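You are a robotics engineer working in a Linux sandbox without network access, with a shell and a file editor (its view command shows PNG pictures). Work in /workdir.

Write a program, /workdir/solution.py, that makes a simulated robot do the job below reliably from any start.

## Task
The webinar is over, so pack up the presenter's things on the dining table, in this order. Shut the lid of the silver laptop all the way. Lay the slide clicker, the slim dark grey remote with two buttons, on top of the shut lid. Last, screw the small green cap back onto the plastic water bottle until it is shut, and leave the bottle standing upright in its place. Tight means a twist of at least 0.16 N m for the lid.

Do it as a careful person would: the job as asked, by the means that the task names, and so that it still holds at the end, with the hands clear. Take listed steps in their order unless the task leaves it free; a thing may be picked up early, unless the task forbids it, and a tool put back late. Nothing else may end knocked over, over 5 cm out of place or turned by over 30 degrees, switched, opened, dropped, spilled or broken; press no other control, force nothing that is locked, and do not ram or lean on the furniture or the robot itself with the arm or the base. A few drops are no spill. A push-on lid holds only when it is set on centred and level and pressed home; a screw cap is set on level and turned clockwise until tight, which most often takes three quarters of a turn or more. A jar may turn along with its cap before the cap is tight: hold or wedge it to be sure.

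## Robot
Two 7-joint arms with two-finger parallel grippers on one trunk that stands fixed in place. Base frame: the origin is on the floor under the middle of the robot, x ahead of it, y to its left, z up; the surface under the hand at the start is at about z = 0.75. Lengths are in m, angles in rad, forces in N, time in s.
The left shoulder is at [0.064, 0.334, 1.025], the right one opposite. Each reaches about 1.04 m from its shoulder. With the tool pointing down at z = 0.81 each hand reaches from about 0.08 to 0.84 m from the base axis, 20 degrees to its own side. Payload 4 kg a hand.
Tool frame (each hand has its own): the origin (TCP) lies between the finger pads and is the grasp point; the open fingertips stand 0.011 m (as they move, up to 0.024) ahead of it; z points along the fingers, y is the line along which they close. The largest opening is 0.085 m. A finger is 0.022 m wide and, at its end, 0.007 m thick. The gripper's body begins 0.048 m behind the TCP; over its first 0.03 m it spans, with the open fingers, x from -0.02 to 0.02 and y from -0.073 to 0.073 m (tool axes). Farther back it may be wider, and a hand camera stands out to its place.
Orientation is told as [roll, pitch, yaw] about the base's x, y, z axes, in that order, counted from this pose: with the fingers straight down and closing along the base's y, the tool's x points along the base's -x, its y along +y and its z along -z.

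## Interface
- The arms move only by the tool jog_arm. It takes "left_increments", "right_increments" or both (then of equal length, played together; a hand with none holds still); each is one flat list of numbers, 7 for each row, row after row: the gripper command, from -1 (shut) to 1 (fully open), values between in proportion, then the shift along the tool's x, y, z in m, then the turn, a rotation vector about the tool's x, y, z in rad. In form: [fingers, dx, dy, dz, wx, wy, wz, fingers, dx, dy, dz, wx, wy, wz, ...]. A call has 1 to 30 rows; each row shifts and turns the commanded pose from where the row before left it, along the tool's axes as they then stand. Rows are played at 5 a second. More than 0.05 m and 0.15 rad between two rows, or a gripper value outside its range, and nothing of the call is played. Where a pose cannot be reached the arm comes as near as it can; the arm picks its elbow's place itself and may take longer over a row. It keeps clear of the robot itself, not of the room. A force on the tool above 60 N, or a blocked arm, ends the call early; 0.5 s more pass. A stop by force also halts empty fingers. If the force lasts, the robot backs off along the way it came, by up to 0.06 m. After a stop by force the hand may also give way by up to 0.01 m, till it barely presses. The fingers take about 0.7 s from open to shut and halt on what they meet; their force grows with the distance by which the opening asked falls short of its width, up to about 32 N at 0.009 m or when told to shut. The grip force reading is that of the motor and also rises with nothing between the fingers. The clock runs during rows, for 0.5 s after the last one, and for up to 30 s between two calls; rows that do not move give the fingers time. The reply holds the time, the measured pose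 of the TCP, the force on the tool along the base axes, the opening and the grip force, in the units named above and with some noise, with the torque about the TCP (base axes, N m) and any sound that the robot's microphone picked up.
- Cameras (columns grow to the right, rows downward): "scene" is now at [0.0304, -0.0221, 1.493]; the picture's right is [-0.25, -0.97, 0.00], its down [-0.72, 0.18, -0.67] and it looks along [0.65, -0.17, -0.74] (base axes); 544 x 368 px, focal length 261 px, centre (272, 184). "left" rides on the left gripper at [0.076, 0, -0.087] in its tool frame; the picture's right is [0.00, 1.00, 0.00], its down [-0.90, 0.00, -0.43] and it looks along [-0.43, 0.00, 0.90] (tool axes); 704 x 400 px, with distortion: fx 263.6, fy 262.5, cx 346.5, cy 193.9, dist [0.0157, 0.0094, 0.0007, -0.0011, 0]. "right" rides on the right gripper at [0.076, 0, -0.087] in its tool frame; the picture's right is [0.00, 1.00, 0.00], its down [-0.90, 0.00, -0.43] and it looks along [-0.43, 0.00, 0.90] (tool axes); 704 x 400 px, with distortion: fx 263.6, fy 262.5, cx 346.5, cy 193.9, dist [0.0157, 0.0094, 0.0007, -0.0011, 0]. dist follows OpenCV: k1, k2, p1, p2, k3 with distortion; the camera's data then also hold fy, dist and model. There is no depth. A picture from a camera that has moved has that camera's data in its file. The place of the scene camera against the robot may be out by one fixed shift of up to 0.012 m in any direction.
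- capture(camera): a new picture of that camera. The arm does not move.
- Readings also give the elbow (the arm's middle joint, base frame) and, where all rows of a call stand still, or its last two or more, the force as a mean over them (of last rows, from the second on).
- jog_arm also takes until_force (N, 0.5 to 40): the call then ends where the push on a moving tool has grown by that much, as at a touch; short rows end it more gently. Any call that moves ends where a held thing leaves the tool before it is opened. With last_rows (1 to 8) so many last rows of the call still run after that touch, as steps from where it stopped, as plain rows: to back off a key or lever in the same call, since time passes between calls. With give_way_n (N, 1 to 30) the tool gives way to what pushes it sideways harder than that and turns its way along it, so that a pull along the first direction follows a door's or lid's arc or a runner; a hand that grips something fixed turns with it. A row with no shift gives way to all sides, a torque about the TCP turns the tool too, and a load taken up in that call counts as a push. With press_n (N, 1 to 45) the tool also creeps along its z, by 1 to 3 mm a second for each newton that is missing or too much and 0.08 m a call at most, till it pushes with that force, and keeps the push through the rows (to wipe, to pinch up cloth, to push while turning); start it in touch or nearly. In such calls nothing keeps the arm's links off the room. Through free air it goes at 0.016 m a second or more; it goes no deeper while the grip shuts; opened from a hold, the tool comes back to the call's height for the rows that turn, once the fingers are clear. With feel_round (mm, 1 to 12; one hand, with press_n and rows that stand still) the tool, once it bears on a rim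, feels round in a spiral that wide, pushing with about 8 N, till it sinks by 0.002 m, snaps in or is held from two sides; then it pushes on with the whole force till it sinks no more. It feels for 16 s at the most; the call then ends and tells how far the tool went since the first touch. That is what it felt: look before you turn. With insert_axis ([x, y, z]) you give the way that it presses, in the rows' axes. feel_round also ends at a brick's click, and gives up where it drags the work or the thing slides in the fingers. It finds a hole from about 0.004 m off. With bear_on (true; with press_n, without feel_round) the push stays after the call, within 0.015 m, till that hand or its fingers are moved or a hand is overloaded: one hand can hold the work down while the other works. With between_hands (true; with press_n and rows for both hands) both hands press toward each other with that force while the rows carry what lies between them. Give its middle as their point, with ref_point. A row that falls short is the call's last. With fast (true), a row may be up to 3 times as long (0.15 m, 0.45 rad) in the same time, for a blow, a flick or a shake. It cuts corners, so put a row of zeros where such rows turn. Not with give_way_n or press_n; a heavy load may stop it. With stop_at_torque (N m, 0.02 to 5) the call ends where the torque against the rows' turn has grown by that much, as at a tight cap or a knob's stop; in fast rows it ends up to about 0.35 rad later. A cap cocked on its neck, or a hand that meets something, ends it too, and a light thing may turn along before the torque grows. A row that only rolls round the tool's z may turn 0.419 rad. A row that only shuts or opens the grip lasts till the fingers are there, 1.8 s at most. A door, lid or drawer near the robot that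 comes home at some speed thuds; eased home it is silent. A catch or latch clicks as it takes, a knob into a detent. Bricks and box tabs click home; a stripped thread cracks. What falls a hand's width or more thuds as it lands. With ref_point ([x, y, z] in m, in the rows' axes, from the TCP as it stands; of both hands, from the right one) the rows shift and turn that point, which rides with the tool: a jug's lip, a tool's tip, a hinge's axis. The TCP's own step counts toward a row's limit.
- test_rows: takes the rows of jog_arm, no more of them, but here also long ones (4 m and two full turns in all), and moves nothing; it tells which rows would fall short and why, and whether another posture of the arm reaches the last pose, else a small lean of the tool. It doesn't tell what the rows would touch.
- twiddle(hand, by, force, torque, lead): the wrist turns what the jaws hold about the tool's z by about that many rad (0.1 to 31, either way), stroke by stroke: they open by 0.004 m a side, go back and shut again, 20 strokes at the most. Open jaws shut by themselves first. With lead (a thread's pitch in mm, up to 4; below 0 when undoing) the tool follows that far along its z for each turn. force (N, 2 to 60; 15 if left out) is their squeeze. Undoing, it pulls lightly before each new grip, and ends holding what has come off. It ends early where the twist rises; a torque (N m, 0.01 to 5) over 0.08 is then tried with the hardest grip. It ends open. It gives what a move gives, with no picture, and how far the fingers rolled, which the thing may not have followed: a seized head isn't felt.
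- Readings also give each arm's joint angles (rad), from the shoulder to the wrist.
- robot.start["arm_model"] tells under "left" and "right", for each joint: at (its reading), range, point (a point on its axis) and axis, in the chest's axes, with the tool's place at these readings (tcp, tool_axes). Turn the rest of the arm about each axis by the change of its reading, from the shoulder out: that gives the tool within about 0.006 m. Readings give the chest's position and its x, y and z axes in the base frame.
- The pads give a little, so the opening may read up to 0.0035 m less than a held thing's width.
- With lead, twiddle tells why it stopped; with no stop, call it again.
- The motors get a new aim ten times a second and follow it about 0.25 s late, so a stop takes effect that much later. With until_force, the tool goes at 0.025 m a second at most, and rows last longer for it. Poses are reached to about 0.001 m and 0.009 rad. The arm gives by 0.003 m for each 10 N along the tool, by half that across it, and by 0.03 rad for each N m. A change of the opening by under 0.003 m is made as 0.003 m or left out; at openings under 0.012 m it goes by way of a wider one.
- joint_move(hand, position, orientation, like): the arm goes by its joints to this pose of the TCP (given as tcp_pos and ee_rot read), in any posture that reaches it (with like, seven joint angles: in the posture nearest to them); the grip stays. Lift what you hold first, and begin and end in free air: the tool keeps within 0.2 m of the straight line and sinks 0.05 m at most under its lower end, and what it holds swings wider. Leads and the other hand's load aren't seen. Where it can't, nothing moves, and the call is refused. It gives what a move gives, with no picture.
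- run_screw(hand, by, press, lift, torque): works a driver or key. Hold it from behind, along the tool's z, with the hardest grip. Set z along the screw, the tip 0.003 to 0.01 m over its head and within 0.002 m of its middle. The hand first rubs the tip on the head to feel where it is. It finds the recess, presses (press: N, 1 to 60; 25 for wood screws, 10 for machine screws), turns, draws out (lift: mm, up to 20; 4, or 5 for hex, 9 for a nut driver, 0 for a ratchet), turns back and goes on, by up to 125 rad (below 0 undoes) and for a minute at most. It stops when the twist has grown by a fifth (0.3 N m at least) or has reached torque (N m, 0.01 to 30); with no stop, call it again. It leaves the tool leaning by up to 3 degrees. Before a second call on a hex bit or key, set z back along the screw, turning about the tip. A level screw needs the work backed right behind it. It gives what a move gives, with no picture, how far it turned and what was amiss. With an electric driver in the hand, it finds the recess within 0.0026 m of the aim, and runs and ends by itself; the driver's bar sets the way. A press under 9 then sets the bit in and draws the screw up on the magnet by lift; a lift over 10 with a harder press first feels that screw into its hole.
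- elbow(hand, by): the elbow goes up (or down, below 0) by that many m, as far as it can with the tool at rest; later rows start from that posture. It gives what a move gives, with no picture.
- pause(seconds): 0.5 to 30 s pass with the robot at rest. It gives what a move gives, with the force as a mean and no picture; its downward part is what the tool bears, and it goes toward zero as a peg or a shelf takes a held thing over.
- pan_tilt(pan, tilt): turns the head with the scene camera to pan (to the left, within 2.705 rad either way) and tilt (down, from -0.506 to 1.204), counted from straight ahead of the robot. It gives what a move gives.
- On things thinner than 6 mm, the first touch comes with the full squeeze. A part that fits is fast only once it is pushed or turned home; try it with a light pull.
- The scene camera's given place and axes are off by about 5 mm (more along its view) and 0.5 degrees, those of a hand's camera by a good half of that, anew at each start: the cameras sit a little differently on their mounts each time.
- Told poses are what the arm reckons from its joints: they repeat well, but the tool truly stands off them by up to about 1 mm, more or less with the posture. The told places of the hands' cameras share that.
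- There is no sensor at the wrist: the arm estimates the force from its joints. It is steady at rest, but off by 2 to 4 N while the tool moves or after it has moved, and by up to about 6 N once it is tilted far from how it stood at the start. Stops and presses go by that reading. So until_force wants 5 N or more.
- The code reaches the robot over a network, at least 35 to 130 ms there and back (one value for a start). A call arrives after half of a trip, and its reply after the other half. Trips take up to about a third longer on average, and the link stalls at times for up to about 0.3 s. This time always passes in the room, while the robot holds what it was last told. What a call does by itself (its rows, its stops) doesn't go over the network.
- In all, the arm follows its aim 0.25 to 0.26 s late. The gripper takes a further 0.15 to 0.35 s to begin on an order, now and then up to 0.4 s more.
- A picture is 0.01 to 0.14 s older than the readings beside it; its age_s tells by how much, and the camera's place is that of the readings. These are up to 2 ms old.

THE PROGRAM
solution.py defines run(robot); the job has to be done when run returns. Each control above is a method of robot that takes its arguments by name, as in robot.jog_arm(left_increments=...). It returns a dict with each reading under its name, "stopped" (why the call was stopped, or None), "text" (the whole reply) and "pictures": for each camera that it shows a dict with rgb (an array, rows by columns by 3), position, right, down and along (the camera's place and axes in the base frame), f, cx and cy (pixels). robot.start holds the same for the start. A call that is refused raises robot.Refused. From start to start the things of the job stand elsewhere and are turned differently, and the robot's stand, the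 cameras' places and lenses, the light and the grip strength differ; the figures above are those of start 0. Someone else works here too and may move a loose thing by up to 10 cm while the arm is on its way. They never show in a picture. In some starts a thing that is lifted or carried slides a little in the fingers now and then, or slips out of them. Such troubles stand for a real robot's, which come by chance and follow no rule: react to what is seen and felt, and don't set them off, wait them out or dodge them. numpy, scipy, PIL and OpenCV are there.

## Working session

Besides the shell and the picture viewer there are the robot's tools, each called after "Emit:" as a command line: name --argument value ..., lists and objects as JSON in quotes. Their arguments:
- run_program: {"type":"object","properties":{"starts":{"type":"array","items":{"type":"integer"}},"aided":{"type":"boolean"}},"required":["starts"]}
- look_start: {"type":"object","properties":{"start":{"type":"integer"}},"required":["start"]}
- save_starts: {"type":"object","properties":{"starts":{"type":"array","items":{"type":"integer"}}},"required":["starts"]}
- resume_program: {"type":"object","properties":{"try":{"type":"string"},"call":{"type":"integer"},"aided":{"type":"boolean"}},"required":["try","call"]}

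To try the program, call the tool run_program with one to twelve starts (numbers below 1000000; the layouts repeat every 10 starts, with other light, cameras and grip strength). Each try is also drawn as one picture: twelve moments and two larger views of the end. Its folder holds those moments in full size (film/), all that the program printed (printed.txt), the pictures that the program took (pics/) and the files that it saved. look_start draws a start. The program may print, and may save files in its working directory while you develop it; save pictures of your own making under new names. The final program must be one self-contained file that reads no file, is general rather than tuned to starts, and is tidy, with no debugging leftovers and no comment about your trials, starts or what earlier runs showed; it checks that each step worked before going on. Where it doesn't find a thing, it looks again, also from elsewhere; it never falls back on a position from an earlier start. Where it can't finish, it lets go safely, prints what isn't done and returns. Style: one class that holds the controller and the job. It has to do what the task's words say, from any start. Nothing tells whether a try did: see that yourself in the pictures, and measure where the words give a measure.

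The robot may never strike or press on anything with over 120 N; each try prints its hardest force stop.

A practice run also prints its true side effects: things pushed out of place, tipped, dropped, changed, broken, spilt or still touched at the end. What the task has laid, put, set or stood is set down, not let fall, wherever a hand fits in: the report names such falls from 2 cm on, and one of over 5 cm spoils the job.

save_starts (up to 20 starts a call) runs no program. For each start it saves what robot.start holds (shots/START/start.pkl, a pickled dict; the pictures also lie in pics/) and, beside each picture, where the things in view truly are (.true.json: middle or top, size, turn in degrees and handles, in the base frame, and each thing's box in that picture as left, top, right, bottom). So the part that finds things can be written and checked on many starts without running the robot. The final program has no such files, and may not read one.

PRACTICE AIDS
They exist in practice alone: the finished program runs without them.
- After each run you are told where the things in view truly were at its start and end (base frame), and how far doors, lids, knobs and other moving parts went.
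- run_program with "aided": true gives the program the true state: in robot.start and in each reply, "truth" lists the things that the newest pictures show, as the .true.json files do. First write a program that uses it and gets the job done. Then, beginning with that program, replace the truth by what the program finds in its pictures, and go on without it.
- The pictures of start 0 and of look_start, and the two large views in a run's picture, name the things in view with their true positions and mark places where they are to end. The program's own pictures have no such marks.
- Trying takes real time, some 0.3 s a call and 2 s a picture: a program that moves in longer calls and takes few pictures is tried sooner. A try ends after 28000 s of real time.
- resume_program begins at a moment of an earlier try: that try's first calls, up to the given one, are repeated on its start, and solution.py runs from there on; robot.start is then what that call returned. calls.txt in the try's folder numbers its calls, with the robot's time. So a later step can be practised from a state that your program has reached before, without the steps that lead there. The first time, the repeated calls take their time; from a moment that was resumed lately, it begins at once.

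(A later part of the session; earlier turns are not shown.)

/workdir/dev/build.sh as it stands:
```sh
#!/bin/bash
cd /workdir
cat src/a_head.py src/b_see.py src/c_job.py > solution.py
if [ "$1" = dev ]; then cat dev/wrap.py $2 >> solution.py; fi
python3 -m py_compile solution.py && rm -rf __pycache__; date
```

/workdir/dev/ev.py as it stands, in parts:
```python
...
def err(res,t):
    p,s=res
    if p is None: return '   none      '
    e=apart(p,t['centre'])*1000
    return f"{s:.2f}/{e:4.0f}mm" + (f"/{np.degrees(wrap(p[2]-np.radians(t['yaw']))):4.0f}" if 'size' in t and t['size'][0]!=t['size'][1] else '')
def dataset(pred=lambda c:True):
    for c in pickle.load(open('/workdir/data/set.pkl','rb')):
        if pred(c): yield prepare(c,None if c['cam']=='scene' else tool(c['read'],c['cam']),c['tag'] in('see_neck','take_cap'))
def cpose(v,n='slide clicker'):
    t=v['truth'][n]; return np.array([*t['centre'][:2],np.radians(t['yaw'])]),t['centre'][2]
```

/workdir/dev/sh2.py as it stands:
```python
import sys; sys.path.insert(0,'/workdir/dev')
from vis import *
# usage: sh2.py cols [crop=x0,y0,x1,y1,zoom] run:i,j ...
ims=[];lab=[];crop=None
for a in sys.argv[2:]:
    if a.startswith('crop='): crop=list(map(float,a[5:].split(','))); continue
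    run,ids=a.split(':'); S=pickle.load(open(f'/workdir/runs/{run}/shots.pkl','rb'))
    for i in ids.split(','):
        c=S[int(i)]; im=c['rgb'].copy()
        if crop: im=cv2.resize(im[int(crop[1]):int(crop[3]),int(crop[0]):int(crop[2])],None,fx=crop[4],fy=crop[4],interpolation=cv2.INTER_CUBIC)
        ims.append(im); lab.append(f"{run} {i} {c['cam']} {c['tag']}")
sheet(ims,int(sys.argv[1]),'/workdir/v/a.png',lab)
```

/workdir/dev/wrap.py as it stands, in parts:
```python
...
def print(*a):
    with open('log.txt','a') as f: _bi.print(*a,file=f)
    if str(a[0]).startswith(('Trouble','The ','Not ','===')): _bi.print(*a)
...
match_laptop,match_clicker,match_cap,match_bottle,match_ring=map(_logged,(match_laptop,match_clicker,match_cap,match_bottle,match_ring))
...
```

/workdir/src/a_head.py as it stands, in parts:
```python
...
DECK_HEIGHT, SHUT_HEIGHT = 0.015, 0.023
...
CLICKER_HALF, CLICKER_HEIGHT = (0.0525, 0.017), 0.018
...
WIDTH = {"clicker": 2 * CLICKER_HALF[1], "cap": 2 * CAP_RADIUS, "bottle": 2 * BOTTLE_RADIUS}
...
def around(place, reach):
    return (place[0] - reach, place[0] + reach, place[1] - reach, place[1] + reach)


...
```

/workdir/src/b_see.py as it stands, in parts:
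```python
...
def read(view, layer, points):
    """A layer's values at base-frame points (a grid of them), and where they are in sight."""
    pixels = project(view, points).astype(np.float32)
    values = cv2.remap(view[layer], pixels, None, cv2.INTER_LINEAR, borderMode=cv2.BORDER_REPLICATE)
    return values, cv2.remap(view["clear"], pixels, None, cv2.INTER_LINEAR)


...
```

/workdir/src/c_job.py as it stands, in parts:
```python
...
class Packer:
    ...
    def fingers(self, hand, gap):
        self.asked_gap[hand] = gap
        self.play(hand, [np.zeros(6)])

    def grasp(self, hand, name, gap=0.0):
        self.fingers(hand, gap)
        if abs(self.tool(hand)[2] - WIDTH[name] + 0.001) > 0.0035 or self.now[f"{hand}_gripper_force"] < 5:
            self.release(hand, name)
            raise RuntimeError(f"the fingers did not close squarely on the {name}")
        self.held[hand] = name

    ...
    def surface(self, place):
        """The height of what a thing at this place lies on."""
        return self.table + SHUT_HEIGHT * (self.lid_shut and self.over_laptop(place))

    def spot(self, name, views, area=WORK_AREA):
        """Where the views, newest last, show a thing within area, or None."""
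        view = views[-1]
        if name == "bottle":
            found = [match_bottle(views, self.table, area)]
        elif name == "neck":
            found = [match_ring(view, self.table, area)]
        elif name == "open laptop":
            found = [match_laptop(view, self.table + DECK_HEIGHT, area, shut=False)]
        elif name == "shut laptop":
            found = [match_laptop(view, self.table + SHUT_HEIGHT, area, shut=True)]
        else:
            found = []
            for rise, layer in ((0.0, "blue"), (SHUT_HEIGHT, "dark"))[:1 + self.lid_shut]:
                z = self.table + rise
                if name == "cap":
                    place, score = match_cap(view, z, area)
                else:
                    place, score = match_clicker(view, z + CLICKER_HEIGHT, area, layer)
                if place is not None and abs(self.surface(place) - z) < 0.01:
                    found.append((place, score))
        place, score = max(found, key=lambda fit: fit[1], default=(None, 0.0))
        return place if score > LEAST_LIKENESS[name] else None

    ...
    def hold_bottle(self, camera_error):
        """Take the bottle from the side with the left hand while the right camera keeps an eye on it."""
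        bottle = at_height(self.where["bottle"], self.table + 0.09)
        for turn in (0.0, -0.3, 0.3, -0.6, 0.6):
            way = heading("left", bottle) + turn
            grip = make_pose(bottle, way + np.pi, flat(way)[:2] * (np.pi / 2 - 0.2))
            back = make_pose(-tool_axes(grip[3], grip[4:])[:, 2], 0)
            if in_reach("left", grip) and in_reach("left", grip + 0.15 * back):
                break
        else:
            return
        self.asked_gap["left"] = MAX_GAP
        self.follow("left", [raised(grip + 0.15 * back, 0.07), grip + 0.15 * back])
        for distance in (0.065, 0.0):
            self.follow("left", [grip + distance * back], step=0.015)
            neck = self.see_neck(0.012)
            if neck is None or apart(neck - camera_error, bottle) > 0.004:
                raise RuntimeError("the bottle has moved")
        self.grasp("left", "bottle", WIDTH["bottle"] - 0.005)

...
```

Emit:
run_program --starts '[20,21,22,23,24,25,26,27,28,29]' --aided true

```text
start 20: the program ran to its end; ended at 175 s after 85 calls; force stops 0; side effects: none; picture: runs/025_start20/film.png
truly, at the start (base frame, m): laptop lid middle [0.595, -0.029, 0.872], turned to 101.5 degrees (shut 0.0, open 105.0); slide clicker middle [0.333, -0.296, 0.759], turned -71.0 degrees; laptop middle [0.667, 0.099, 0.759], turned 151.0 degrees; water bottle middle [0.626, -0.427, 0.856], turned -165.0 degrees; clicker back button middle [0.335, -0.302, 0.768], slid to -0.0 (shut 0.0, open 0.002); clicker next button middle [0.343, -0.324, 0.768], slid to -0.0 (shut 0.0, open 0.002); lid middle [0.4, -0.2, 0.756], turned 0.0 degrees; left mouse button middle [0.345, 0.109, 0.771], slid to -0.0 (shut 0.0, open 0.001); mouse wheel middle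 [0.332, 0.118, 0.772], turned to 0.0 degrees (shut 0.0, open 360.0); right mouse button middle [0.319, 0.126, 0.771], slid to -0.0 (shut 0.0, open 0.001); computer mouse middle [0.346, 0.139, 0.768], turned 146.0 degrees
truly, at the end (base frame, m): laptop lid middle [0.665, 0.093, 0.77], turned to -0.0 degrees (shut 0.0, open 105.0); slide clicker middle [0.666, 0.093, 0.782], turned 60.0 degrees; laptop middle [0.668, 0.099, 0.758], turned 151.0 degrees; water bottle middle [0.627, -0.427, 0.856], turned -165.0 degrees; lid middle [0.627, -0.427, 0.96], turned -139.0 degrees; mouse pad middle [0.374, 0.152, 0.762], turned 0.0 degrees; computer mouse middle [0.346, 0.139, 0.768], turned 146.0 degrees
truly, parts that move: laptop lid turns from 0 (shut) to 105 (open) degrees: 101.5 at the start, -0 to 101.5 on the way, -0 at the end; clicker back button slides from 0 (shut) to 2 (open) mm: -0 at the start, -0 to -0 on the way, -0 at the end; clicker next button slides from 0 (shut) to 2 (open) mm: -0 at the start, -0 to -0 on the way, -0 at the end; left mouse button slides from 0 (shut) to 1 (open) mm: -0 at the start, -0 to -0 on the way, -0 at the end; mouse wheel turns from 0 (shut) to 360 (open) degrees: 0 at the start, 0 to 0 on the way, 0 at the end; right mouse button slides from 0 (shut) to 1 (open) mm: -0 at the start, -0 to -0 on the way, -0 at the end; f10 key slides from 0 (shut) to 2 (open) mm: -0 at the start, -0 to -0 on the way, -0 at the end; quieter key slides from 0 (shut) to 2 (open) mm: -0 at the start, -0 to -0 on the way, -0 at the end
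The cap is tight after 0.76 turns, at 0.43 N m.
The laptop is shut, the clicker lies on it and the bottle is closed.

start 21: the program ran to its end; ended at 184 s after 88 calls; force stops 0; side effects: none; picture: runs/025_start21/film.png
truly, at the start (base frame, m): laptop lid middle [0.695, 0.021, 0.872], turned to 101.5 degrees (shut 0.0, open 105.0); slide clicker middle [0.472, -0.219, 0.759], turned 168.0 degrees; laptop middle [0.767, 0.149, 0.759], turned 151.0 degrees; water bottle middle [0.625, -0.282, 0.856], turned -162.0 degrees; clicker next button middle [0.443, -0.213, 0.768], slid to -0.0 (shut 0.0, open 0.002); clicker back button middle [0.466, -0.218, 0.768], slid to -0.0 (shut 0.0, open 0.002); lid middle [0.5, -0.15, 0.756], turned 0.0 degrees; right mouse button middle [0.419, 0.176, 0.771], slid to -0.0 (shut 0.0, open 0.001); mouse wheel middle [0.432, 0.168, 0.772], turned to 0.0 degrees (shut 0.0, open 360.0); left mouse button middle [0.445, 0.159, 0.771], slid to -0.0 (shut 0.0, open 0.001); computer mouse middle [0.446, 0.189, 0.768], turned 146.0 degrees; mouse pad middle [0.474, 0.202, 0.762], turned 0.0 degrees
truly, at the end (base frame, m): laptop lid middle [0.765, 0.143, 0.77], turned to -0.0 degrees (shut 0.0, open 105.0); slide clicker middle [0.728, 0.153, 0.782], turned -119.0 degrees; laptop middle [0.768, 0.149, 0.758], turned 151.0 degrees; water bottle middle [0.624, -0.283, 0.856], turned -164.0 degrees; right mouse button middle [0.419, 0.176, 0.771], slid to -0.0 (shut 0.0, open 0.001); computer mouse middle [0.446, 0.189, 0.768], turned 146.0 degrees; mouse pad middle [0.474, 0.202, 0.762], turned 0.0 degrees; left mouse button middle [0.445, 0.159, 0.771], slid to -0.0 (shut 0.0, open 0.001)
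truly, parts that move: laptop lid turns from 0 (shut) to 105 (open) degrees: 101.5 at the start, -0 to 101.5 on the way, -0 at the end; clicker next button slides from 0 (shut) to 2 (open) mm: -0 at the start, -0 to -0 on the way, -0 at the end; clicker back button slides from 0 (shut) to 2 (open) mm: -0 at the start, -0 to -0 on the way, -0 at the end; right mouse button slides from 0 (shut) to 1 (open) mm: -0 at the start, -0 to -0 on the way, -0 at the end; mouse wheel turns from 0 (shut) to 360 (open) degrees: 0 at the start, 0 to 0 on the way, 0 at the end; left mouse button slides from 0 (shut) to 1 (open) mm: -0 at the start, -0 to -0 on the way, -0 at the end; f10 key slides from 0 (shut) to 2 (open) mm: -0 at the start, -0 to -0 on the way, -0 at the end; quieter key slides from 0 (shut) to 2 (open) mm: -0 at the start, -0 to -0 on the way, -0 at the end
The cap is tight after 0.76 turns, at 0.87 N m.
The laptop is shut, the clicker lies on it and the bottle is closed.

start 22: the program ran to its end; ended at 234 s after 114 calls; force stops 0; side effects: none; picture: runs/025_start22/film.png
truly, at the start (base frame, m): laptop lid middle [0.645, 0.021, 0.872], turned to 101.5 degrees (shut 0.0, open 105.0); slide clicker middle [0.373, 0.01, 0.759], turned -48.0 degrees; laptop middle [0.717, 0.149, 0.759], turned 151.0 degrees; water bottle middle [0.504, -0.447, 0.856], turned -140.0 degrees; left mouse button middle [0.395, 0.159, 0.771], slid to -0.0 (shut 0.0, open 0.001); mouse wheel middle [0.382, 0.168, 0.772], turned to 0.0 degrees (shut 0.0, open 360.0); right mouse button middle [0.369, 0.176, 0.771], slid to -0.0 (shut 0.0, open 0.001); computer mouse middle [0.396, 0.189, 0.768], turned 146.0 degrees; power key middle [0.56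, 0.133, 0.765], slid to -0.0 (shut 0.0, open 0.002); clicker back button middle [0.377, 0.006, 0.768], slid to -0.0 (shut 0.0, open 0.002); mouse pad middle [0.424, 0.202, 0.762], turned 0.0 degrees; delete key middle [0.573, 0.145, 0.765], slid to -0.0 (shut 0.0, open 0.002); louder key middle [0.578, 0.123, 0.765], slid to -0.0 (shut 0.0, open 0.002); clicker next button middle [0.393, -0.012, 0.768], slid to -0.0 (shut 0.0, open 0.002); lid middle [0.45, -0.15, 0.756], turned 0.0 degrees; backslash key middle [0.578, 0.165, 0.765], slid to -0.0 (shut 0.0, open 0.002)
truly, at the end (base frame, m): laptop lid middle [0.715, 0.143, 0.77], turned to -0.0 degrees (shut 0.0, open 105.0); slide clicker middle [0.714, 0.146, 0.782], turned 61.0 degrees; laptop middle [0.718, 0.149, 0.758], turned 151.0 degrees; water bottle middle [0.504, -0.447, 0.856], turned -141.0 degrees; lid middle [0.504, -0.447, 0.96], turned -54.0 degrees; mouse pad middle [0.424, 0.202, 0.762], turned 0.0 degrees; computer mouse middle [0.396, 0.189, 0.768], turned 146.0 degrees; right mouse button middle [0.369, 0.176, 0.771], slid to -0.0 (shut 0.0, open 0.001); mouse wheel middle [0.382, 0.168, 0.772], turned to 0.0 degrees (shut 0.0, open 360.0); left mouse button middle [0.395, 0.159, 0.771], slid to -0.0 (shut 0.0, open 0.001)
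truly, parts that move: laptop lid turns from 0 (shut) to 105 (open) degrees: 101.5 at the start, -0 to 101.5 on the way, -0 at the end; left mouse button slides from 0 (shut) to 1 (open) mm: -0 at the start, -0 to -0 on the way, -0 at the end; mouse wheel turns from 0 (shut) to 360 (open) degrees: 0 at the start, 0 to 0 on the way, 0 at the end; right mouse button slides from 0 (shut) to 1 (open) mm: -0 at the start, -0 to -0 on the way, -0 at the end; power key slides from 0 (shut) to 2 (open) mm: -0 at the start, -0 to -0 on the way, -0 at the end; clicker back button slides from 0 (shut) to 2 (open) mm: -0 at the start, -0 to -0 on the way, -0 at the end; delete key slides from 0 (shut) to 2 (open) mm: -0 at the start, -0 to -0 on the way, -0 at the end; louder key slides from 0 (shut) to 2 (open) mm: -0 at the start, -0 to -0 on the way, -0 at the end
Trouble: the cap has slid in the fingers.
The cap is tight after 0.74 turns, at 0.42 N m.
The laptop is shut, the clicker lies on it and the bottle is closed.

start 23: the program ran to its end; ended at 238 s after 126 calls; force stops 0; side effects: none; picture: runs/025_start23/film.png
truly, at the start (base frame, m): laptop lid middle [0.645, 0.021, 0.872], turned to 101.5 degrees (shut 0.0, open 105.0); slide clicker middle [0.545, -0.113, 0.759], turned -72.0 degrees; laptop middle [0.717, 0.149, 0.759], turned 151.0 degrees; water bottle middle [0.658, -0.116, 0.856], turned 135.0 degrees; lid middle [0.45, -0.15, 0.756], turned 0.0 degrees; clicker back button middle [0.547, -0.119, 0.768], slid to -0.0 (shut 0.0, open 0.002); clicker next button middle [0.554, -0.141, 0.768], slid to -0.0 (shut 0.0, open 0.002); mouse wheel middle [0.382, 0.168, 0.772], turned to 0.0 degrees (shut 0.0, open 360.0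); right mouse button middle [0.369, 0.176, 0.771], slid to -0.0 (shut 0.0, open 0.001); left mouse button middle [0.395, 0.159, 0.771], slid to -0.0 (shut 0.0, open 0.001); computer mouse middle [0.396, 0.189, 0.768], turned 146.0 degrees; mouse pad middle [0.424, 0.202, 0.762], turned 0.0 degrees
truly, at the end (base frame, m): laptop lid middle [0.715, 0.143, 0.77], turned to -0.0 degrees (shut 0.0, open 105.0); slide clicker middle [0.714, 0.145, 0.782], turned -119.0 degrees; laptop middle [0.718, 0.149, 0.758], turned 151.0 degrees; water bottle middle [0.658, -0.115, 0.856], turned 126.0 degrees; mouse pad middle [0.424, 0.202, 0.762], turned 0.0 degrees; computer mouse middle [0.396, 0.189, 0.768], turned 146.0 degrees; right mouse button middle [0.369, 0.176, 0.771], slid to -0.0 (shut 0.0, open 0.001); mouse wheel middle [0.382, 0.168, 0.772], turned to 0.0 degrees (shut 0.0, open 360.0); left mouse button middle [0.395, 0.159, 0.771], slid to -0.0 (shut 0.0, open 0.001)
truly, parts that move: laptop lid turns from 0 (shut) to 105 (open) degrees: 101.5 at the start, -0 to 101.5 on the way, -0 at the end; clicker back button slides from 0 (shut) to 2 (open) mm: -0 at the start, -0 to -0 on the way, -0 at the end; clicker next button slides from 0 (shut) to 2 (open) mm: -0 at the start, -0 to -0 on the way, -0 at the end; mouse wheel turns from 0 (shut) to 360 (open) degrees: 0 at the start, 0 to 0 on the way, 0 at the end; right mouse button slides from 0 (shut) to 1 (open) mm: -0 at the start, -0 to -0 on the way, -0 at the end; left mouse button slides from 0 (shut) to 1 (open) mm: -0 at the start, -0 to -0 on the way, -0 at the end; quieter key slides from 0 (shut) to 2 (open) mm: -0 at the start, -0 to -0 on the way, -0 at the end; f10 key slides from 0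 (shut) to 2 (open) mm: -0 at the start, -0 to -0 on the way, -0 at the end
Trouble: the clicker does not lie on the lid.
The cap is tight after 0.79 turns, at 0.63 N m.
The laptop is shut, the clicker lies on it and the bottle is closed.

start 24: the program ran to its end; ended at 176 s after 91 calls; force stops 0; side effects: none; picture: runs/025_start24/film.png
truly, at the start (base frame, m): laptop lid middle [0.645, 0.071, 0.872], turned to 101.5 degrees (shut 0.0, open 105.0); slide clicker middle [0.531, -0.075, 0.759], turned 46.0 degrees; laptop middle [0.717, 0.199, 0.759], turned 151.0 degrees; water bottle middle [0.668, -0.239, 0.856], turned 54.0 degrees; left mouse button middle [0.395, 0.209, 0.771], slid to -0.0 (shut 0.0, open 0.001); right mouse button middle [0.369, 0.226, 0.771], slid to -0.0 (shut 0.0, open 0.001); computer mouse middle [0.396, 0.239, 0.768], turned 146.0 degrees
truly, at the end (base frame, m): laptop lid middle [0.715, 0.193, 0.77], turned to -0.0 degrees (shut 0.0, open 105.0); slide clicker middle [0.717, 0.192, 0.782], turned 61.0 degrees; laptop middle [0.718, 0.199, 0.758], turned 151.0 degrees; water bottle middle [0.667, -0.24, 0.856], turned 53.0 degrees; computer mouse middle [0.396, 0.239, 0.768], turned 146.0 degrees; mouse pad middle [0.424, 0.252, 0.762], turned 0.0 degrees; right mouse button middle [0.369, 0.226, 0.771], slid to -0.0 (shut 0.0, open 0.001); left mouse button middle [0.395, 0.209, 0.771], slid to -0.0 (shut 0.0, open 0.001)
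truly, parts that move: laptop lid turns from 0 (shut) to 105 (open) degrees: 101.5 at the start, -0 to 101.5 on the way, -0 at the end; left mouse button slides from 0 (shut) to 1 (open) mm: -0 at the start, -0 to -0 on the way, -0 at the end; right mouse button slides from 0 (shut) to 1 (open) mm: -0 at the start, -0 to -0 on the way, -0 at the end; power key slides from 0 (shut) to 2 (open) mm: -0 at the start, -0 to -0 on the way, -0 at the end; backslash key slides from 0 (shut) to 2 (open) mm: -0 at the start, -0 to -0 on the way, -0 at the end; clicker next button slides from 0 (shut) to 2 (open) mm: -0 at the start, -0 to -0 on the way, -0 at the end; clicker back button slides from 0 (shut) to 2 (open) mm: -0 at the start, -0 to -0 on the way, -0 at the end; f10 key slides from 0 (shut) to 2 (open) mm: -0 at the start, -0 to -0 on the way, -0 at the end
The cap is tight after 0.75 turns, at 0.37 N m.
The laptop is shut, the clicker lies on it and the bottle is closed.

start 25: the program ran to its end; ended at 183 s after 87 calls; force stops 0; side effects: none; picture: runs/025_start25/film.png
truly, at the start (base frame, m): laptop lid middle [0.645, 0.071, 0.872], turned to 101.5 degrees (shut 0.0, open 105.0); slide clicker middle [0.464, -0.229, 0.759], turned -19.0 degrees; laptop middle [0.717, 0.199, 0.759], turned 151.0 degrees; water bottle middle [0.665, -0.183, 0.856], turned 46.0 degrees; clicker back button middle [0.47, -0.231, 0.768], slid to -0.0 (shut 0.0, open 0.002); lid middle [0.45, -0.1, 0.756], turned 0.0 degrees; clicker next button middle [0.492, -0.239, 0.768], slid to -0.0 (shut 0.0, open 0.002); mouse wheel middle [0.382, 0.218, 0.772], turned to 0.0 degrees (shut 0.0, open 360.0); left mouse button middle [0.395, 0.209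, 0.771], slid to -0.0 (shut 0.0, open 0.001); right mouse button middle [0.369, 0.226, 0.771], slid to -0.0 (shut 0.0, open 0.001); computer mouse middle [0.396, 0.239, 0.768], turned 146.0 degrees
truly, at the end (base frame, m): laptop lid middle [0.715, 0.193, 0.77], turned to -0.0 degrees (shut 0.0, open 105.0); slide clicker middle [0.706, 0.192, 0.782], turned 61.0 degrees; laptop middle [0.718, 0.199, 0.758], turned 151.0 degrees; water bottle middle [0.665, -0.183, 0.856], turned 45.0 degrees; computer mouse middle [0.396, 0.239, 0.768], turned 146.0 degrees; mouse pad middle [0.424, 0.252, 0.762], turned 0.0 degrees; right mouse button middle [0.369, 0.226, 0.771], slid to -0.0 (shut 0.0, open 0.001); left mouse button middle [0.395, 0.209, 0.771], slid to -0.0 (shut 0.0, open 0.001)
truly, parts that move: laptop lid turns from 0 (shut) to 105 (open) degrees: 101.5 at the start, -0 to 101.5 on the way, -0 at the end; clicker back button slides from 0 (shut) to 2 (open) mm: -0 at the start, -0 to -0 on the way, -0 at the end; clicker next button slides from 0 (shut) to 2 (open) mm: -0 at the start, -0 to -0 on the way, -0 at the end; mouse wheel turns from 0 (shut) to 360 (open) degrees: 0 at the start, 0 to 0 on the way, 0 at the end; left mouse button slides from 0 (shut) to 1 (open) mm: -0 at the start, -0 to -0 on the way, -0 at the end; right mouse button slides from 0 (shut) to 1 (open) mm: -0 at the start, -0 to -0 on the way, -0 at the end; power key slides from 0 (shut) to 2 (open) mm: -0 at the start, -0 to -0 on the way, -0 at the end; quieter key slides from 0 (shut) to 2 (open) mm: -0 at the start, -0 to -0 on the way, -0 at the end
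The cap is tight after 0.76 turns, at 0.44 N m.
The laptop is shut, the clicker lies on it and the bottle is closed.

start 26: the program ran to its end; ended at 864 s after 453 calls; force stops 0; side effects: none; picture: runs/025_start26/film.png
truly, at the start (base frame, m): laptop lid middle [0.645, 0.071, 0.872], turned to 101.5 degrees (shut 0.0, open 105.0); slide clicker middle [0.463, -0.203, 0.759], turned 15.0 degrees; laptop middle [0.717, 0.199, 0.759], turned 151.0 degrees; water bottle middle [0.621, -0.199, 0.856], turned -89.0 degrees; clicker back button middle [0.469, -0.201, 0.768], slid to -0.0 (shut 0.0, open 0.002); clicker next button middle [0.492, -0.195, 0.768], slid to -0.0 (shut 0.0, open 0.002); lid middle [0.45, -0.1, 0.756], turned 0.0 degrees; mouse wheel middle [0.382, 0.218, 0.772], turned to 0.0 degrees (shut 0.0, open 360.0); left mouse button middle [0.395, 0.209, 0.771], slid to -0.0 (shut 0.0, open 0.001); right mouse button middle [0.369, 0.226, 0.771], slid to -0.0 (shut 0.0, open 0.001)
truly, at the end (base frame, m): laptop lid middle [0.715, 0.193, 0.77], turned to -0.0 degrees (shut 0.0, open 105.0); slide clicker middle [0.718, 0.188, 0.782], turned 61.0 degrees; laptop middle [0.718, 0.199, 0.758], turned 151.0 degrees; water bottle middle [0.622, -0.199, 0.856], turned -88.0 degrees; computer mouse middle [0.396, 0.239, 0.768], turned 146.0 degrees; mouse pad middle [0.424, 0.252, 0.762], turned 0.0 degrees; right mouse button middle [0.369, 0.226, 0.771], slid to -0.0 (shut 0.0, open 0.001); left mouse button middle [0.395, 0.209, 0.771], slid to -0.0 (shut 0.0, open 0.001)
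truly, parts that move: laptop lid turns from 0 (shut) to 105 (open) degrees: 101.5 at the start, -0 to 101.5 on the way, -0 at the end; clicker back button slides from 0 (shut) to 2 (open) mm: -0 at the start, -0 to -0 on the way, -0 at the end; clicker next button slides from 0 (shut) to 2 (open) mm: -0 at the start, -0 to -0 on the way, -0 at the end; mouse wheel turns from 0 (shut) to 360 (open) degrees: 0 at the start, 0 to 0 on the way, 0 at the end; left mouse button slides from 0 (shut) to 1 (open) mm: -0 at the start, -0 to -0 on the way, -0 at the end; right mouse button slides from 0 (shut) to 1 (open) mm: -0 at the start, -0 to -0 on the way, -0 at the end; power key slides from 0 (shut) to 2 (open) mm: -0 at the start, -0 to -0 on the way, -0 at the end; backslash key slides from 0 (shut) to 2 (open) mm: -0 at the start, -0 to -0 on the way, -0 at the end
Trouble: the cap has slid in the fingers.
Trouble: the fingers did not close squarely on the bottle.
Trouble: the fingers did not close squarely on the bottle.
Trouble: the fingers did not close squarely on the bottle.
Trouble: the cap has slid in the fingers.
Trouble: the fingers did not close squarely on the bottle.
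Trouble: the cap has slid in the fingers.
Trouble: the fingers did not close squarely on the bottle.
Trouble: the fingers did not close squarely on the bottle.
Trouble: the fingers did not close squarely on the bottle.
Trouble: the cap has slid in the fingers.
Trouble: the fingers did not close squarely on the bottle.
Not done: screwing the cap onto the bottle.

start 27: the program ran to its end; ended at 171 s after 86 calls; force stops 0; side effects: none; picture: runs/025_start27/film.png
truly, at the start (base frame, m): laptop lid middle [0.645, 0.071, 0.872], turned to 101.5 degrees (shut 0.0, open 105.0); slide clicker middle [0.403, -0.171, 0.759], turned -153.0 degrees; laptop middle [0.717, 0.199, 0.759], turned 151.0 degrees; water bottle middle [0.494, -0.364, 0.856], turned -93.0 degrees; left mouse button middle [0.395, 0.209, 0.771], slid to -0.0 (shut 0.0, open 0.001); mouse wheel middle [0.382, 0.218, 0.772], turned to 0.0 degrees (shut 0.0, open 360.0); right mouse button middle [0.369, 0.226, 0.771], slid to -0.0 (shut 0.0, open 0.001); computer mouse middle [0.396, 0.239, 0.768], turned 146.0 degrees; mouse pad middle [0.424, 0.252, 0.762], turned 0.0 degrees; power key middle [0.56, 0.183, 0.765], slid to -0.0 (shut 0.0, open 0.002); delete key middle [0.573, 0.195, 0.765], slid to -0.0 (shut 0.0, open 0.002); louder key middle [0.578, 0.173, 0.765], slid to -0.0 (shut 0.0, open 0.002); backslash key middle [0.578, 0.215, 0.765], slid to -0.0 (shut 0.0, open 0.002); equals key middle [0.593, 0.184, 0.765], slid to -0.0 (shut 0.0, open 0.002); right bracket key middle [0.594, 0.205, 0.765], slid to -0.0 (shut 0.0, open 0.002); quieter key middle [0.595, 0.163, 0.765], slid to -0.0 (shut 0.0, open 0.002)
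truly, at the end (base frame, m): laptop lid middle [0.715, 0.193, 0.77], turned to -0.0 degrees (shut 0.0, open 105.0); slide clicker middle [0.714, 0.189, 0.782], turned -119.0 degrees; laptop middle [0.718, 0.199, 0.758], turned 151.0 degrees; water bottle middle [0.494, -0.365, 0.856], turned -96.0 degrees; lid middle [0.494, -0.365, 0.96], turned -131.0 degrees; computer mouse middle [0.396, 0.239, 0.768], turned 146.0 degrees; mouse pad middle [0.424, 0.252, 0.762], turned 0.0 degrees; right mouse button middle [0.369, 0.226, 0.771], slid to -0.0 (shut 0.0, open 0.001); left mouse button middle [0.395, 0.209, 0.771], slid to -0.0 (shut 0.0, open 0.001)
truly, parts that move: laptop lid turns from 0 (shut) to 105 (open) degrees: 101.5 at the start, -0 to 101.5 on the way, -0 at the end; left mouse button slides from 0 (shut) to 1 (open) mm: -0 at the start, -0 to -0 on the way, -0 at the end; mouse wheel turns from 0 (shut) to 360 (open) degrees: 0 at the start, 0 to 0 on the way, 0 at the end; right mouse button slides from 0 (shut) to 1 (open) mm: -0 at the start, -0 to -0 on the way, -0 at the end; power key slides from 0 (shut) to 2 (open) mm: -0 at the start, -0 to -0 on the way, -0 at the end; delete key slides from 0 (shut) to 2 (open) mm: -0 at the start, -0 to -0 on the way, -0 at the end; louder key slides from 0 (shut) to 2 (open) mm: -0 at the start, -0 to -0 on the way, -0 at the end; backslash key slides from 0 (shut) to 2 (open) mm: -0 at the start, -0 to -0 on the way, -0 at the end
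The cap is tight after 0.76 turns, at 0.44 N m.
The laptop is shut, the clicker lies on it and the bottle is closed.

start 28: the program ran to its end; ended at 178 s after 91 calls; force stops 0; side effects: none; picture: runs/025_start28/film.png
truly, at the start (base frame, m): laptop lid middle [0.645, 0.021, 0.872], turned to 101.5 degrees (shut 0.0, open 105.0); slide clicker middle [0.425, -0.039, 0.759], turned -72.0 degrees; laptop middle [0.717, 0.149, 0.759], turned 151.0 degrees; water bottle middle [0.625, -0.315, 0.856], turned 27.0 degrees; left mouse button middle [0.395, 0.159, 0.771], slid to -0.0 (shut 0.0, open 0.001); mouse wheel middle [0.382, 0.168, 0.772], turned to 0.0 degrees (shut 0.0, open 360.0); right mouse button middle [0.369, 0.176, 0.771], slid to -0.0 (shut 0.0, open 0.001); computer mouse middle [0.396, 0.189, 0.768], turned 146.0 degrees; mouse pad middle [0.424, 0.202, 0.762], turned 0.0 degrees; power key middle [0.56, 0.133, 0.765], slid to -0.0 (shut 0.0, open 0.002); delete key middle [0.573, 0.145, 0.765], slid to -0.0 (shut 0.0, open 0.002); backslash key middle [0.578, 0.165, 0.765], slid to -0.0 (shut 0.0, open 0.002); louder key middle [0.578, 0.123, 0.765], slid to -0.0 (shut 0.0, open 0.002); enter key middle [0.593, 0.178, 0.765], slid to -0.0 (shut 0.0, open 0.002); right bracket key middle [0.594, 0.155, 0.765], slid to -0.0 (shut 0.0, open 0.002); equals key middle [0.593, 0.134, 0.765], slid to -0.0 (shut 0.0, open 0.002)
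truly, at the end (base frame, m): laptop lid middle [0.715, 0.143, 0.77], turned to -0.0 degrees (shut 0.0, open 105.0); slide clicker middle [0.714, 0.143, 0.782], turned -119.0 degrees; laptop middle [0.718, 0.149, 0.758], turned 151.0 degrees; water bottle middle [0.626, -0.315, 0.856], turned 25.0 degrees; mouse pad middle [0.424, 0.202, 0.762], turned 0.0 degrees; computer mouse middle [0.396, 0.189, 0.768], turned 146.0 degrees; right mouse button middle [0.369, 0.176, 0.771], slid to -0.0 (shut 0.0, open 0.001); left mouse button middle [0.395, 0.159, 0.771], slid to -0.0 (shut 0.0, open 0.001)
truly, parts that move: laptop lid turns from 0 (shut) to 105 (open) degrees: 101.5 at the start, -0 to 101.5 on the way, -0 at the end; left mouse button slides from 0 (shut) to 1 (open) mm: -0 at the start, -0 to -0 on the way, -0 at the end; mouse wheel turns from 0 (shut) to 360 (open) degrees: 0 at the start, 0 to 0 on the way, 0 at the end; right mouse button slides from 0 (shut) to 1 (open) mm: -0 at the start, -0 to -0 on the way, -0 at the end; power key slides from 0 (shut) to 2 (open) mm: -0 at the start, -0 to -0 on the way, -0 at the end; delete key slides from 0 (shut) to 2 (open) mm: -0 at the start, -0 to -0 on the way, -0 at the end; backslash key slides from 0 (shut) to 2 (open) mm: -0 at the start, -0 to -0 on the way, -0 at the end; louder key slides from 0 (shut) to 2 (open) mm: -0 at the start, -0 to -0 on the way, -0 at the end
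The cap is tight after 0.76 turns, at 0.63 N m.
The laptop is shut, the clicker lies on it and the bottle is closed.

start 29: the program ran to its end; ended at 175 s after 85 calls; force stops 0; side effects: none; picture: runs/025_start29/film.png
truly, at the start (base frame, m): laptop lid middle [0.695, 0.021, 0.872], turned to 101.5 degrees (shut 0.0, open 105.0); slide clicker middle [0.464, -0.257, 0.759], turned -60.0 degrees; laptop middle [0.767, 0.149, 0.759], turned 151.0 degrees; water bottle middle [0.468, -0.389, 0.856], turned 163.0 degrees; right mouse button middle [0.419, 0.176, 0.771], slid to -0.0 (shut 0.0, open 0.001); left mouse button middle [0.445, 0.159, 0.771], slid to -0.0 (shut 0.0, open 0.001); computer mouse middle [0.446, 0.189, 0.768], turned 146.0 degrees; mouse pad middle [0.474, 0.202, 0.762], turned 0.0 degrees
truly, at the end (base frame, m): laptop lid middle [0.765, 0.143, 0.77], turned to -0.0 degrees (shut 0.0, open 105.0); slide clicker middle [0.739, 0.174, 0.782], turned 61.0 degrees; laptop middle [0.768, 0.149, 0.758], turned 151.0 degrees; water bottle middle [0.469, -0.389, 0.856], turned 163.0 degrees; lid middle [0.469, -0.389, 0.96], turned -139.0 degrees; right mouse button middle [0.419, 0.176, 0.771], slid to -0.0 (shut 0.0, open 0.001); computer mouse middle [0.446, 0.189, 0.768], turned 146.0 degrees; mouse pad middle [0.474, 0.202, 0.762], turned 0.0 degrees; mouse wheel middle [0.432, 0.168, 0.772], turned to 0.0 degrees (shut 0.0, open 360.0); left mouse button middle [0.445, 0.159, 0.771], slid to -0.0 (shut 0.0, open 0.001)
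truly, parts that move: laptop lid turns from 0 (shut) to 105 (open) degrees: 101.5 at the start, -0 to 101.5 on the way, -0 at the end; right mouse button slides from 0 (shut) to 1 (open) mm: -0 at the start, -0 to -0 on the way, -0 at the end; left mouse button slides from 0 (shut) to 1 (open) mm: -0 at the start, -0 to -0 on the way, -0 at the end; clicker back button slides from 0 (shut) to 2 (open) mm: -0 at the start, -0 to -0 on the way, -0 at the end; clicker next button slides from 0 (shut) to 2 (open) mm: -0 at the start, -0 to -0 on the way, -0 at the end; quieter key slides from 0 (shut) to 2 (open) mm: -0 at the start, -0 to -0 on the way, -0 at the end; louder key slides from 0 (shut) to 2 (open) mm: -0 at the start, -0 to -0 on the way, -0 at the end; f10 key slides from 0 (shut) to 2 (open) mm: -0 at the start, -0 to -0 on the way, -0 at the end
The cap is tight after 0.76 turns, at 0.43 N m.
The laptop is shut, the clicker lies on it and the bottle is closed.
```

```bash
cd /workdir
for s in 20 21 22 23 24 25 26 27 28 29; do echo -n "$s: "; grep -h 'fingers<grasp' runs/025_start$s/log.txt | grep -E ' g 0\.0[56]' | head -3 | sed -E 's/.* F (\[[^]]*\]).* g /\1 /' | tr '\n' ';'; grep -h hollow runs/025_start$s/log.txt | head -4 | awk '{printf " %s",$3}'; echo; done; echo; grep -nE 'Trouble|pic' runs/025_start22/log.txt | sed -E 's/ s=\[[^]]*\],[-0-9.]*,[0-9]*//; s/ w=\[[^]]*\],[-0-9.]*,[0-9]*//' | sed -n '9,19p' | cut -c1-140; echo; grep -nE 'Trouble|pic' runs/025_start26/log.txt | sed -E 's/ s=\[[^]]*\],[-0-9.]*,[0-9]*//; s/ w=\[[^]]*\],[-0-9.]*,[0-9]*//' | sed -n '9,21p' | cut -c1-140; echo; grep -B5 -A3 'Trouble' runs/025_start23/log.txt | cut -c1-170
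```

```text
20: [0.1, -1.0, -1.1] 0.0628 16.4; 0.0155
21: [-1.1, 2.0, -1.0] 0.0632 18.1; 0.0119
22: [-2.4, -0.7, 0.1] 0.0624 20.6; 0.0141 0.0143
23: [-5.3, 1.6, 4.3] 0.0624 15.7; 0.024
24: [-0.7, -0.2, -2.6] 0.0627 17.8; 0.0171
25: [-1.6, 0.4, -0.6] 0.0633 17.8; 0.014
26: [-2.9, -1.8, 1.0] 0.0612 4.7;[-2.8, -0.5, -0.7] 0.0612 3.9;[-6.1, 0.9, -1.3] 0.0616 3.8; 0.0112 0.0076 0.0076 0.0078
27: [1.0, -0.8, -2.7] 0.0632 20.4; 0.0106
28: [3.3, 0.8, 0.4] 0.0616 17.2; 0.0125
29: [0.7, 2.1, 1.3] 0.0615 17.6; 0.0101

39:#35 pic8 left look_again<lay_clicker l=[0.45, -0.15, 0.756],0.0,0 [0.7148, 0.1473, 0.9057]
43:#37 t=91.1 r travel<pick [0.4508, -0.1477, 0.8726] [-0.001, -0.005, -1.398] F [0.5, -1.6, -0.1] Tz -0.13 g 0.0525 0.1
44:#39 pic9 right look_again<pick l=[0.45, -0.15, 0.756],0.0,0 [0.4505, -0.1479, 0.8733]
47:#40 t=95.8 r travel<pick [0.4526, -0.1504, 0.7977] [0.0, 0.0, -1.398] F [0.2, -0.1, 0.3] Tz -0.02 g 0.0525 0.0
48:#42 pic10 right look_again<pick l=[0.45, -0.15, 0.756],0.0,0 [0.4523, -0.1513, 0.7975]
51:#43 t=99.6 r travel<pick [0.454, -0.149, 0.7983] [0.0, 0.0, -1.407] F [0.2, -1.7, 0.0] Tz -0.07 g 0.0525 0.0
58:#51 pic11 right take_cap<close_bottle l=[0.453, -0.149, 0.757],-1.0,0 [0.4538, -0.1485, 0.7766]
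63:#55 pic12 right see_neck<hover_over_neck l=[0.499, -0.435, 0.997],-55.0,0 [0.4993, -0.4349, 1.0163]
66:#58 pic13 right see_neck<hover_over_neck l=[0.512, -0.451, 0.999],127.0,1 [0.512, -0.4499, 1.0166]
67:Trouble: the cap has slid in the fingers.
73:#64 t=141.8 r travel<pick [0.4538, -0.2504, 0.8729] [0.0, 0.002, -1.38] F [-0.3, -0.3, 0.8] Tz -0.2 g 0.0525 0.1

37:#34 pic8 left look_again<lay_clicker l=[0.45, -0.1, 0.756],0.0,0 [0.7182, 0.1879, 0.8982]
41:#36 t=83.1 r travel<pick [0.4465, -0.098, 0.8736] [0.0, 0.0, -1.545] F [0.6, 0.0, 0.0] Tz -0.12 g 0.0524 0.1
42:#38 pic9 right look_again<pick l=[0.45, -0.1, 0.756],0.0,0 [0.447, -0.0972, 0.8742]
45:#39 t=86.8 r travel<pick [0.451, -0.097, 0.7982] [-0.005, 0.0, -1.543] F [-1.1, 0.2, 0.9] Tz -0.04 g 0.0524 0.0
46:#41 pic10 right look_again<pick l=[0.45, -0.1, 0.756],0.0,0 [0.451, -0.0975, 0.7983]
49:#42 t=90.9 r travel<pick [0.4508, -0.0974, 0.7973] [-0.003, 0.0, -1.545] F [-0.7, -0.3, 1.1] Tz -0.11 g 0.052 0.0
56:#50 pic11 right take_cap<close_bottle l=[0.452, -0.097, 0.757],0.0,0 [0.4514, -0.0978, 0.7763]
61:#54 pic12 right see_neck<hover_over_neck l=[0.609, -0.191, 0.997],-22.0,0 [0.6086, -0.1905, 1.0162]
64:#57 pic13 right see_neck<hover_over_neck l=[0.629, -0.197, 0.999],159.0,0 [0.6283, -0.1973, 1.0159]
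65:Trouble: the cap has slid in the fingers.
71:#63 t=131.6 r travel<pick [0.5268, -0.0407, 0.8726] [0.0, -0.002, -1.03] F [0.3, 0.5, 0.0] Tz -0.1 g 0.0524 0.1
72:#65 pic14 right look_again<pick l=[0.529, -0.041, 0.756],121.0,0 [0.5269, -0.0407, 0.8728]
75:#66 t=135.5 r travel<pick [0.5297, -0.038, 0.799] [0.0, -0.004, -1.03] F [0.1, -0.7, 0.6] Tz -0.08 g 0.0524 0.0

#32 t=76.6 l fingers<release [0.712, 0.1426, 0.7992] [0.002, 0.0, -2.077] F [1.1, 0.6, 1.4] Tz 0.05 g 0.054 0.1
#33 t=78.2 l to_height<rise [0.7118, 0.1429, 0.8994] [0.003, 0.002, -2.077] F [1.3, 1.4, 0.8] Tz 0.1 g 0.054 0.0
#35 pic8 left look_again<lay_clicker s=[0.704, 0.129, 0.782],-120.0,0 w=[0.658, -0.116, 0.856],135.0,0 l=[0.45, -0.15, 0.756],0.0,0 [0.7118, 0.143, 0.8992]
      match_clicker [0.6997 0.1108 4.1745] 0.909 1.1s
      match_clicker [0.7046 0.1241 4.1876] 0.764 1.0s
Trouble: the clicker does not lie on the lid.
#36 t=82.5 l travel<pick [0.7, 0.1216, 0.896] [0.003, 0.0, -2.077] F [1.6, 1.2, 2.1] Tz -0.19 g 0.054 0.1
#38 pic9 left look_again<pick s=[0.704, 0.129, 0.782],-120.0,0 w=[0.658, -0.116, 0.856],135.0,0 l=[0.45, -0.15, 0.756],0.0,0 [0.7, 0.1217, 0.896]
      match_clicker [0.7014 0.1129 4.1863] 0.848 1.0s
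```

```bash
cd /workdir && grep -E 'fingers<' runs/025_start26/log.txt | sed -E 's/\[[^]]*\] \[[^]]*\] F [^T]*Tz [-0-9.]*//' | head -14 | cut -c1-90; grep -E 'fingers<' runs/025_start29/log.txt | sed -E 's/\[[^]]*\] \[[^]]*\] F [^T]*Tz [-0-9.]*//' | head -8 | cut -c1-90; python3 dev/sh2.py 3 crop=180,20,520,330,1.2 025_start23:8 025_start26:12,13
```

```text
#27 t=59.1 l fingers<grasp  g 0.034 21.2
#31 t=69.6 l fingers<release  g 0.054 0.1
#45 t=96.3 r fingers<grasp  g 0.0316 20.9
#46 t=97.5 r fingers<release  g 0.0516 0.0
#48 t=102.4 r fingers<grasp  g 0.0312 20.6
#61 t=129.2 r fingers<release  g 0.0524 0.0
#72 t=145.1 r fingers<grasp  g 0.0312 20.6
#73 t=146.3 r fingers<release  g 0.0524 0.1
#75 t=150.6 r fingers<grasp  g 0.0316 21.0
#92 t=186.9 l fingers<grasp  g 0.0612 4.7
#93 t=188.0 l fingers<release  g 0.0844 0.0
#95 t=189.6 l fingers<release  g 0.0844 0.0
#100 t=206.7 r fingers<release  g 0.0524 0.0
#111 t=221.7 r fingers<grasp  g 0.0312 21.0
#27 t=57.0 l fingers<grasp  g 0.034 28.6
#31 t=67.4 l fingers<release  g 0.054 0.0
#45 t=96.9 r fingers<grasp  g 0.0313 28.6
#46 t=98.1 r fingers<release  g 0.0525 0.0
#48 t=102.4 r fingers<grasp  g 0.0313 29.1
#65 t=133.9 l fingers<grasp  g 0.0615 17.6
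#77 t=154.7 r fingers<release  g 0.0525 0.1
#79 t=157.2 l fingers<release  g 0.084 0.0
```

View /workdir/v/a.png

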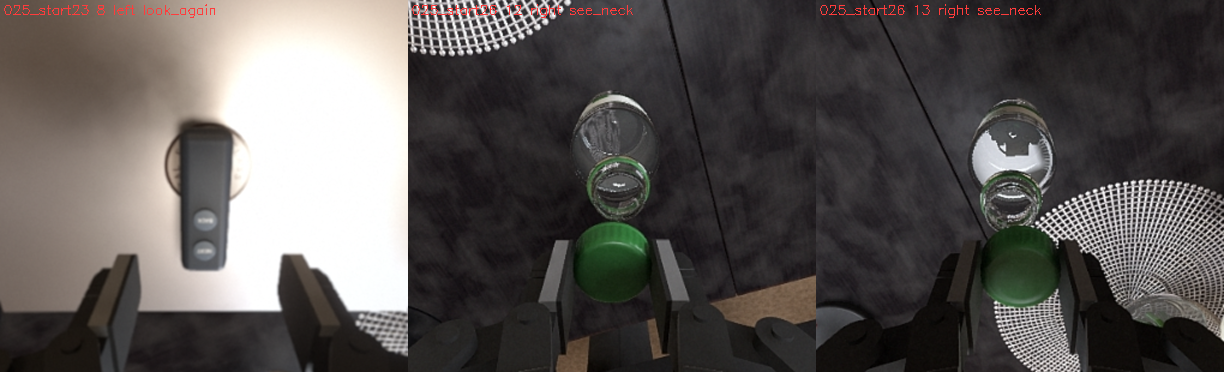

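```bash
cd /workdir && cat dev/ev.py | head -40; cat dev/mkset.py | head -30
```

```text
import sys,time; sys.path.insert(0,'/workdir/dev')
from vis import load, sheet, pickle, json, glob
exec(open('/workdir/src/a_head.py').read()+open('/workdir/src/b_see.py').read())
np.set_printoptions(precision=4, suppress=True, linewidth=200)
def tool(r,h): return (np.array(r[h+'_tcp_pos']),Rotation.from_euler('xyz',r[h+'_ee_rot']).as_matrix()@POINTING_DOWN,r[h+'_finger_gap'])
def start_views(i):
    s=pickle.load(open(f'/workdir/shots/{i}/start.pkl','rb'))
    T={t['name']:t for cam in ('left','scene','right') for t in json.load(open(f'/workdir/shots/{i}/pics/000_{cam}.true.json'))['things']}
    if 'lid' not in T: T['lid']={'centre':np.array(T['laptop']['centre'])+(-0.267,-0.299,-0.003)}
    return {c:prepare(s['pictures'][c],None if c=='scene' else tool(s,c)) for c in ('left','right','scene')},T
def run_views(run):
    return [prepare(c,None if c['cam']=='scene' else tool(c['read'],c['cam'])) for c in pickle.load(open(f'/workdir/runs/{run}/shots.pkl','rb'))]
def err(res,t):
    p,s=res
    if p is None: return '   none      '
    e=apart(p,t['centre'])*1000
    return f"{s:.2f}/{e:4.0f}mm" + (f"/{np.degrees(wrap(p[2]-np.radians(t['yaw']))):4.0f}" if 'size' in t and t['size'][0]!=t['size'][1] else '')
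def dataset(pred=lambda c:True):
    for c in pickle.load(open('/workdir/data/set.pkl','rb')):
        if pred(c): yield prepare(c,None if c['cam']=='scene' else tool(c['read'],c['cam']),c['tag'] in('see_neck','take_cap'))
def cpose(v,n='slide clicker'):
    t=v['truth'][n]; return np.array([*t['centre'][:2],np.radians(t['yaw'])]),t['centre'][2]
import sys; sys.path.insert(0,'/workdir/dev')
from vis import *
out=[]
for f in sorted(glob.glob('/workdir/runs/*/shots.pkl')):
    run=f.split('/')[-2]
    if int(run[:3])<9: continue
    kept=[]
    for i,c in enumerate(pickle.load(open(f,'rb'))):
        if c['tag']=='start' or not c['truth']: continue
        key=np.r_[c['position'],0.1*c['along'],[x for n in ('lid','slide clicker') for x in c['truth'].get(n,{'centre':[0,0,0]})['centre']]]
        if any(np.abs(key-k).max()<0.006 for k in kept): continue
        kept.append(key); c['id']=f'{run}:{i}'; out.append(c)
for i in range(20):
    s=pickle.load(open(f'/workdir/shots/{i}/start.pkl','rb'))
    T={t['name']:t for cam in ('left','scene','right') for t in json.load(open(f'/workdir/shots/{i}/pics/000_{cam}.true.json'))['things']}
    if 'lid' not in T: T['lid']={'centre':np.array(T['laptop']['centre'])+(-0.267,-0.299,-0.003)}
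    for cam in ('left','right','scene'):
        c=dict(s['pictures'][cam]); c.update(id=f'shot{i}:{cam}',cam=cam,tag='start',truth=T,read={k:v for k,v in s.items() if k.startswith(('left_','right_'))}); out.append(c)
pickle.dump(out,open('/workdir/data/set.pkl','wb')); print(len(out))
```

```bash
cd /workdir && python3 dev/mkset.py && cat > dev/t15.py <<'E'
from ev import *
for v in dataset(lambda c:'slide clicker' in c['truth'] and abs(c['truth']['slide clicker']['centre'][2]-0.782)<0.002 and c['cam']=='left'):
    p,z=cpose(v); t=v['truth']['slide clicker']
    o=[match_clicker(v,0.773+0.018,around(p,0.13),l) for l in ('dark','blue')]
    if min(o[0][1],o[1][1])<0.93: print(v['id'],v['tag'],round(v['read']['left_tcp_pos'][2],3),*[err(r,t) for r in o],sep='  ')
E
cd dev && python3 t15.py
```

```text
583
012_start3:20  search  1.199  0.79/   4mm/  -2  0.91/   5mm/   1
012_start3:21  search  1.15  0.81/   2mm/   0  0.99/   5mm/   2
012_start3:23  search  1.149  0.62/  14mm/ 180  0.99/   6mm/   2
020_start5:12  look_again  0.825  0.96/   2mm/  -1  0.50/ 100mm/ -90
021_start3:3  pick  0.922  0.47/  90mm/  49  0.95/   3mm/  -1
022_start3:3  pick  0.922  0.51/  93mm/  48  0.96/   3mm/   0
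022_start3:4  look_again  0.896  0.42/ 103mm/ -31  1.00/   3mm/   1
022_start3:5  look_again  0.826  0.37/  76mm/  -5  0.99/   2mm/   0
022_start3:6  look_again  0.896  0.47/  90mm/  45  0.99/   2mm/   0
022_start3:7  look_again  0.898  0.97/   2mm/   0  0.92/   3mm/   0
022_start3:8  look_again  0.896  0.98/   1mm/   1  0.87/   3mm/   0
024_start3:8  look_again  0.899  0.98/   1mm/  -0  0.87/   2mm/   0
024_start3:22  look_again  0.899  0.99/   2mm/  -1  0.86/   1mm/   0
025_start20:8  look_again  0.899  0.99/   2mm/   1  0.85/   4mm/   0
025_start23:8  look_again  0.899  0.77/   4mm/   2  0.97/   7mm/  -1
025_start23:9  look_again  0.896  0.87/   4mm/   1  0.95/   6mm/  -1
025_start23:10  look_again  0.826  0.48/   5mm/-178  0.99/   9mm/  -1
025_start23:11  look_again  0.896  0.85/   4mm/  -1  0.97/   6mm/  -1
025_start23:12  look_again  0.899  0.91/   5mm/  -2  0.91/   7mm/   0
025_start24:9  look_again  0.899  0.95/   6mm/  -0  0.77/   3mm/  -3
025_start25:8  look_again  0.897  0.88/   7mm/  -0  0.97/   6mm/  -1
```

```bash
cd /workdir && python3 - <<'E'
p='src/c_job.py'; s=open(p).read()
def rep(a,b):
    global s
    assert s.count(a)==1,a
    s=s.replace(a,b)
rep('''            found = []
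            for rise, layer in ((0.0, "blue"), (SHUT_HEIGHT, "dark"))[:1 + self.lid_shut]:
                z = self.table + rise
                if name == "cap":
                    place, score = match_cap(view, z, area)
                else:
                    place, score = match_clicker(view, z + CLICKER_HEIGHT, area, layer)
                if place is not None and abs(self.surface(place) - z) < 0.01:
                    found.append((place, score))
''','''            found = []
            for rise, layers in ((0.0, ["blue"]), (SHUT_HEIGHT, ["blue", "dark"]))[:1 + self.lid_shut]:
                z = self.table + rise
                if name == "cap":
                    fits = [match_cap(view, z, area)]
                else:
                    fits = [match_clicker(view, z + CLICKER_HEIGHT, area, layer) for layer in layers]
                found += [fit for fit in fits if fit[0] is not None and abs(self.surface(fit[0]) - z) < 0.01]
''')
rep('''    def grasp(self, hand, name, gap=0.0):
        self.fingers(hand, gap)
''','''    def grasp(self, hand, name):
        """Shut the fingers on a thing; the open bottle is squeezed no harder than it takes to hold it firmly."""
        for gap in WIDTH[name] - np.array([0.005, 0.008, 0.011]) if name == "bottle" else [0.0]:
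            self.fingers(hand, gap)
            if self.now[f"{hand}_gripper_force"] > 10:
                break
''')
rep('''self.grasp("left", "bottle", WIDTH["bottle"] - 0.005)''','''self.grasp("left", "bottle")''')
open(p,'w').write(s)
E
dev/build.sh dev
```

```text
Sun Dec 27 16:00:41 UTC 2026
```

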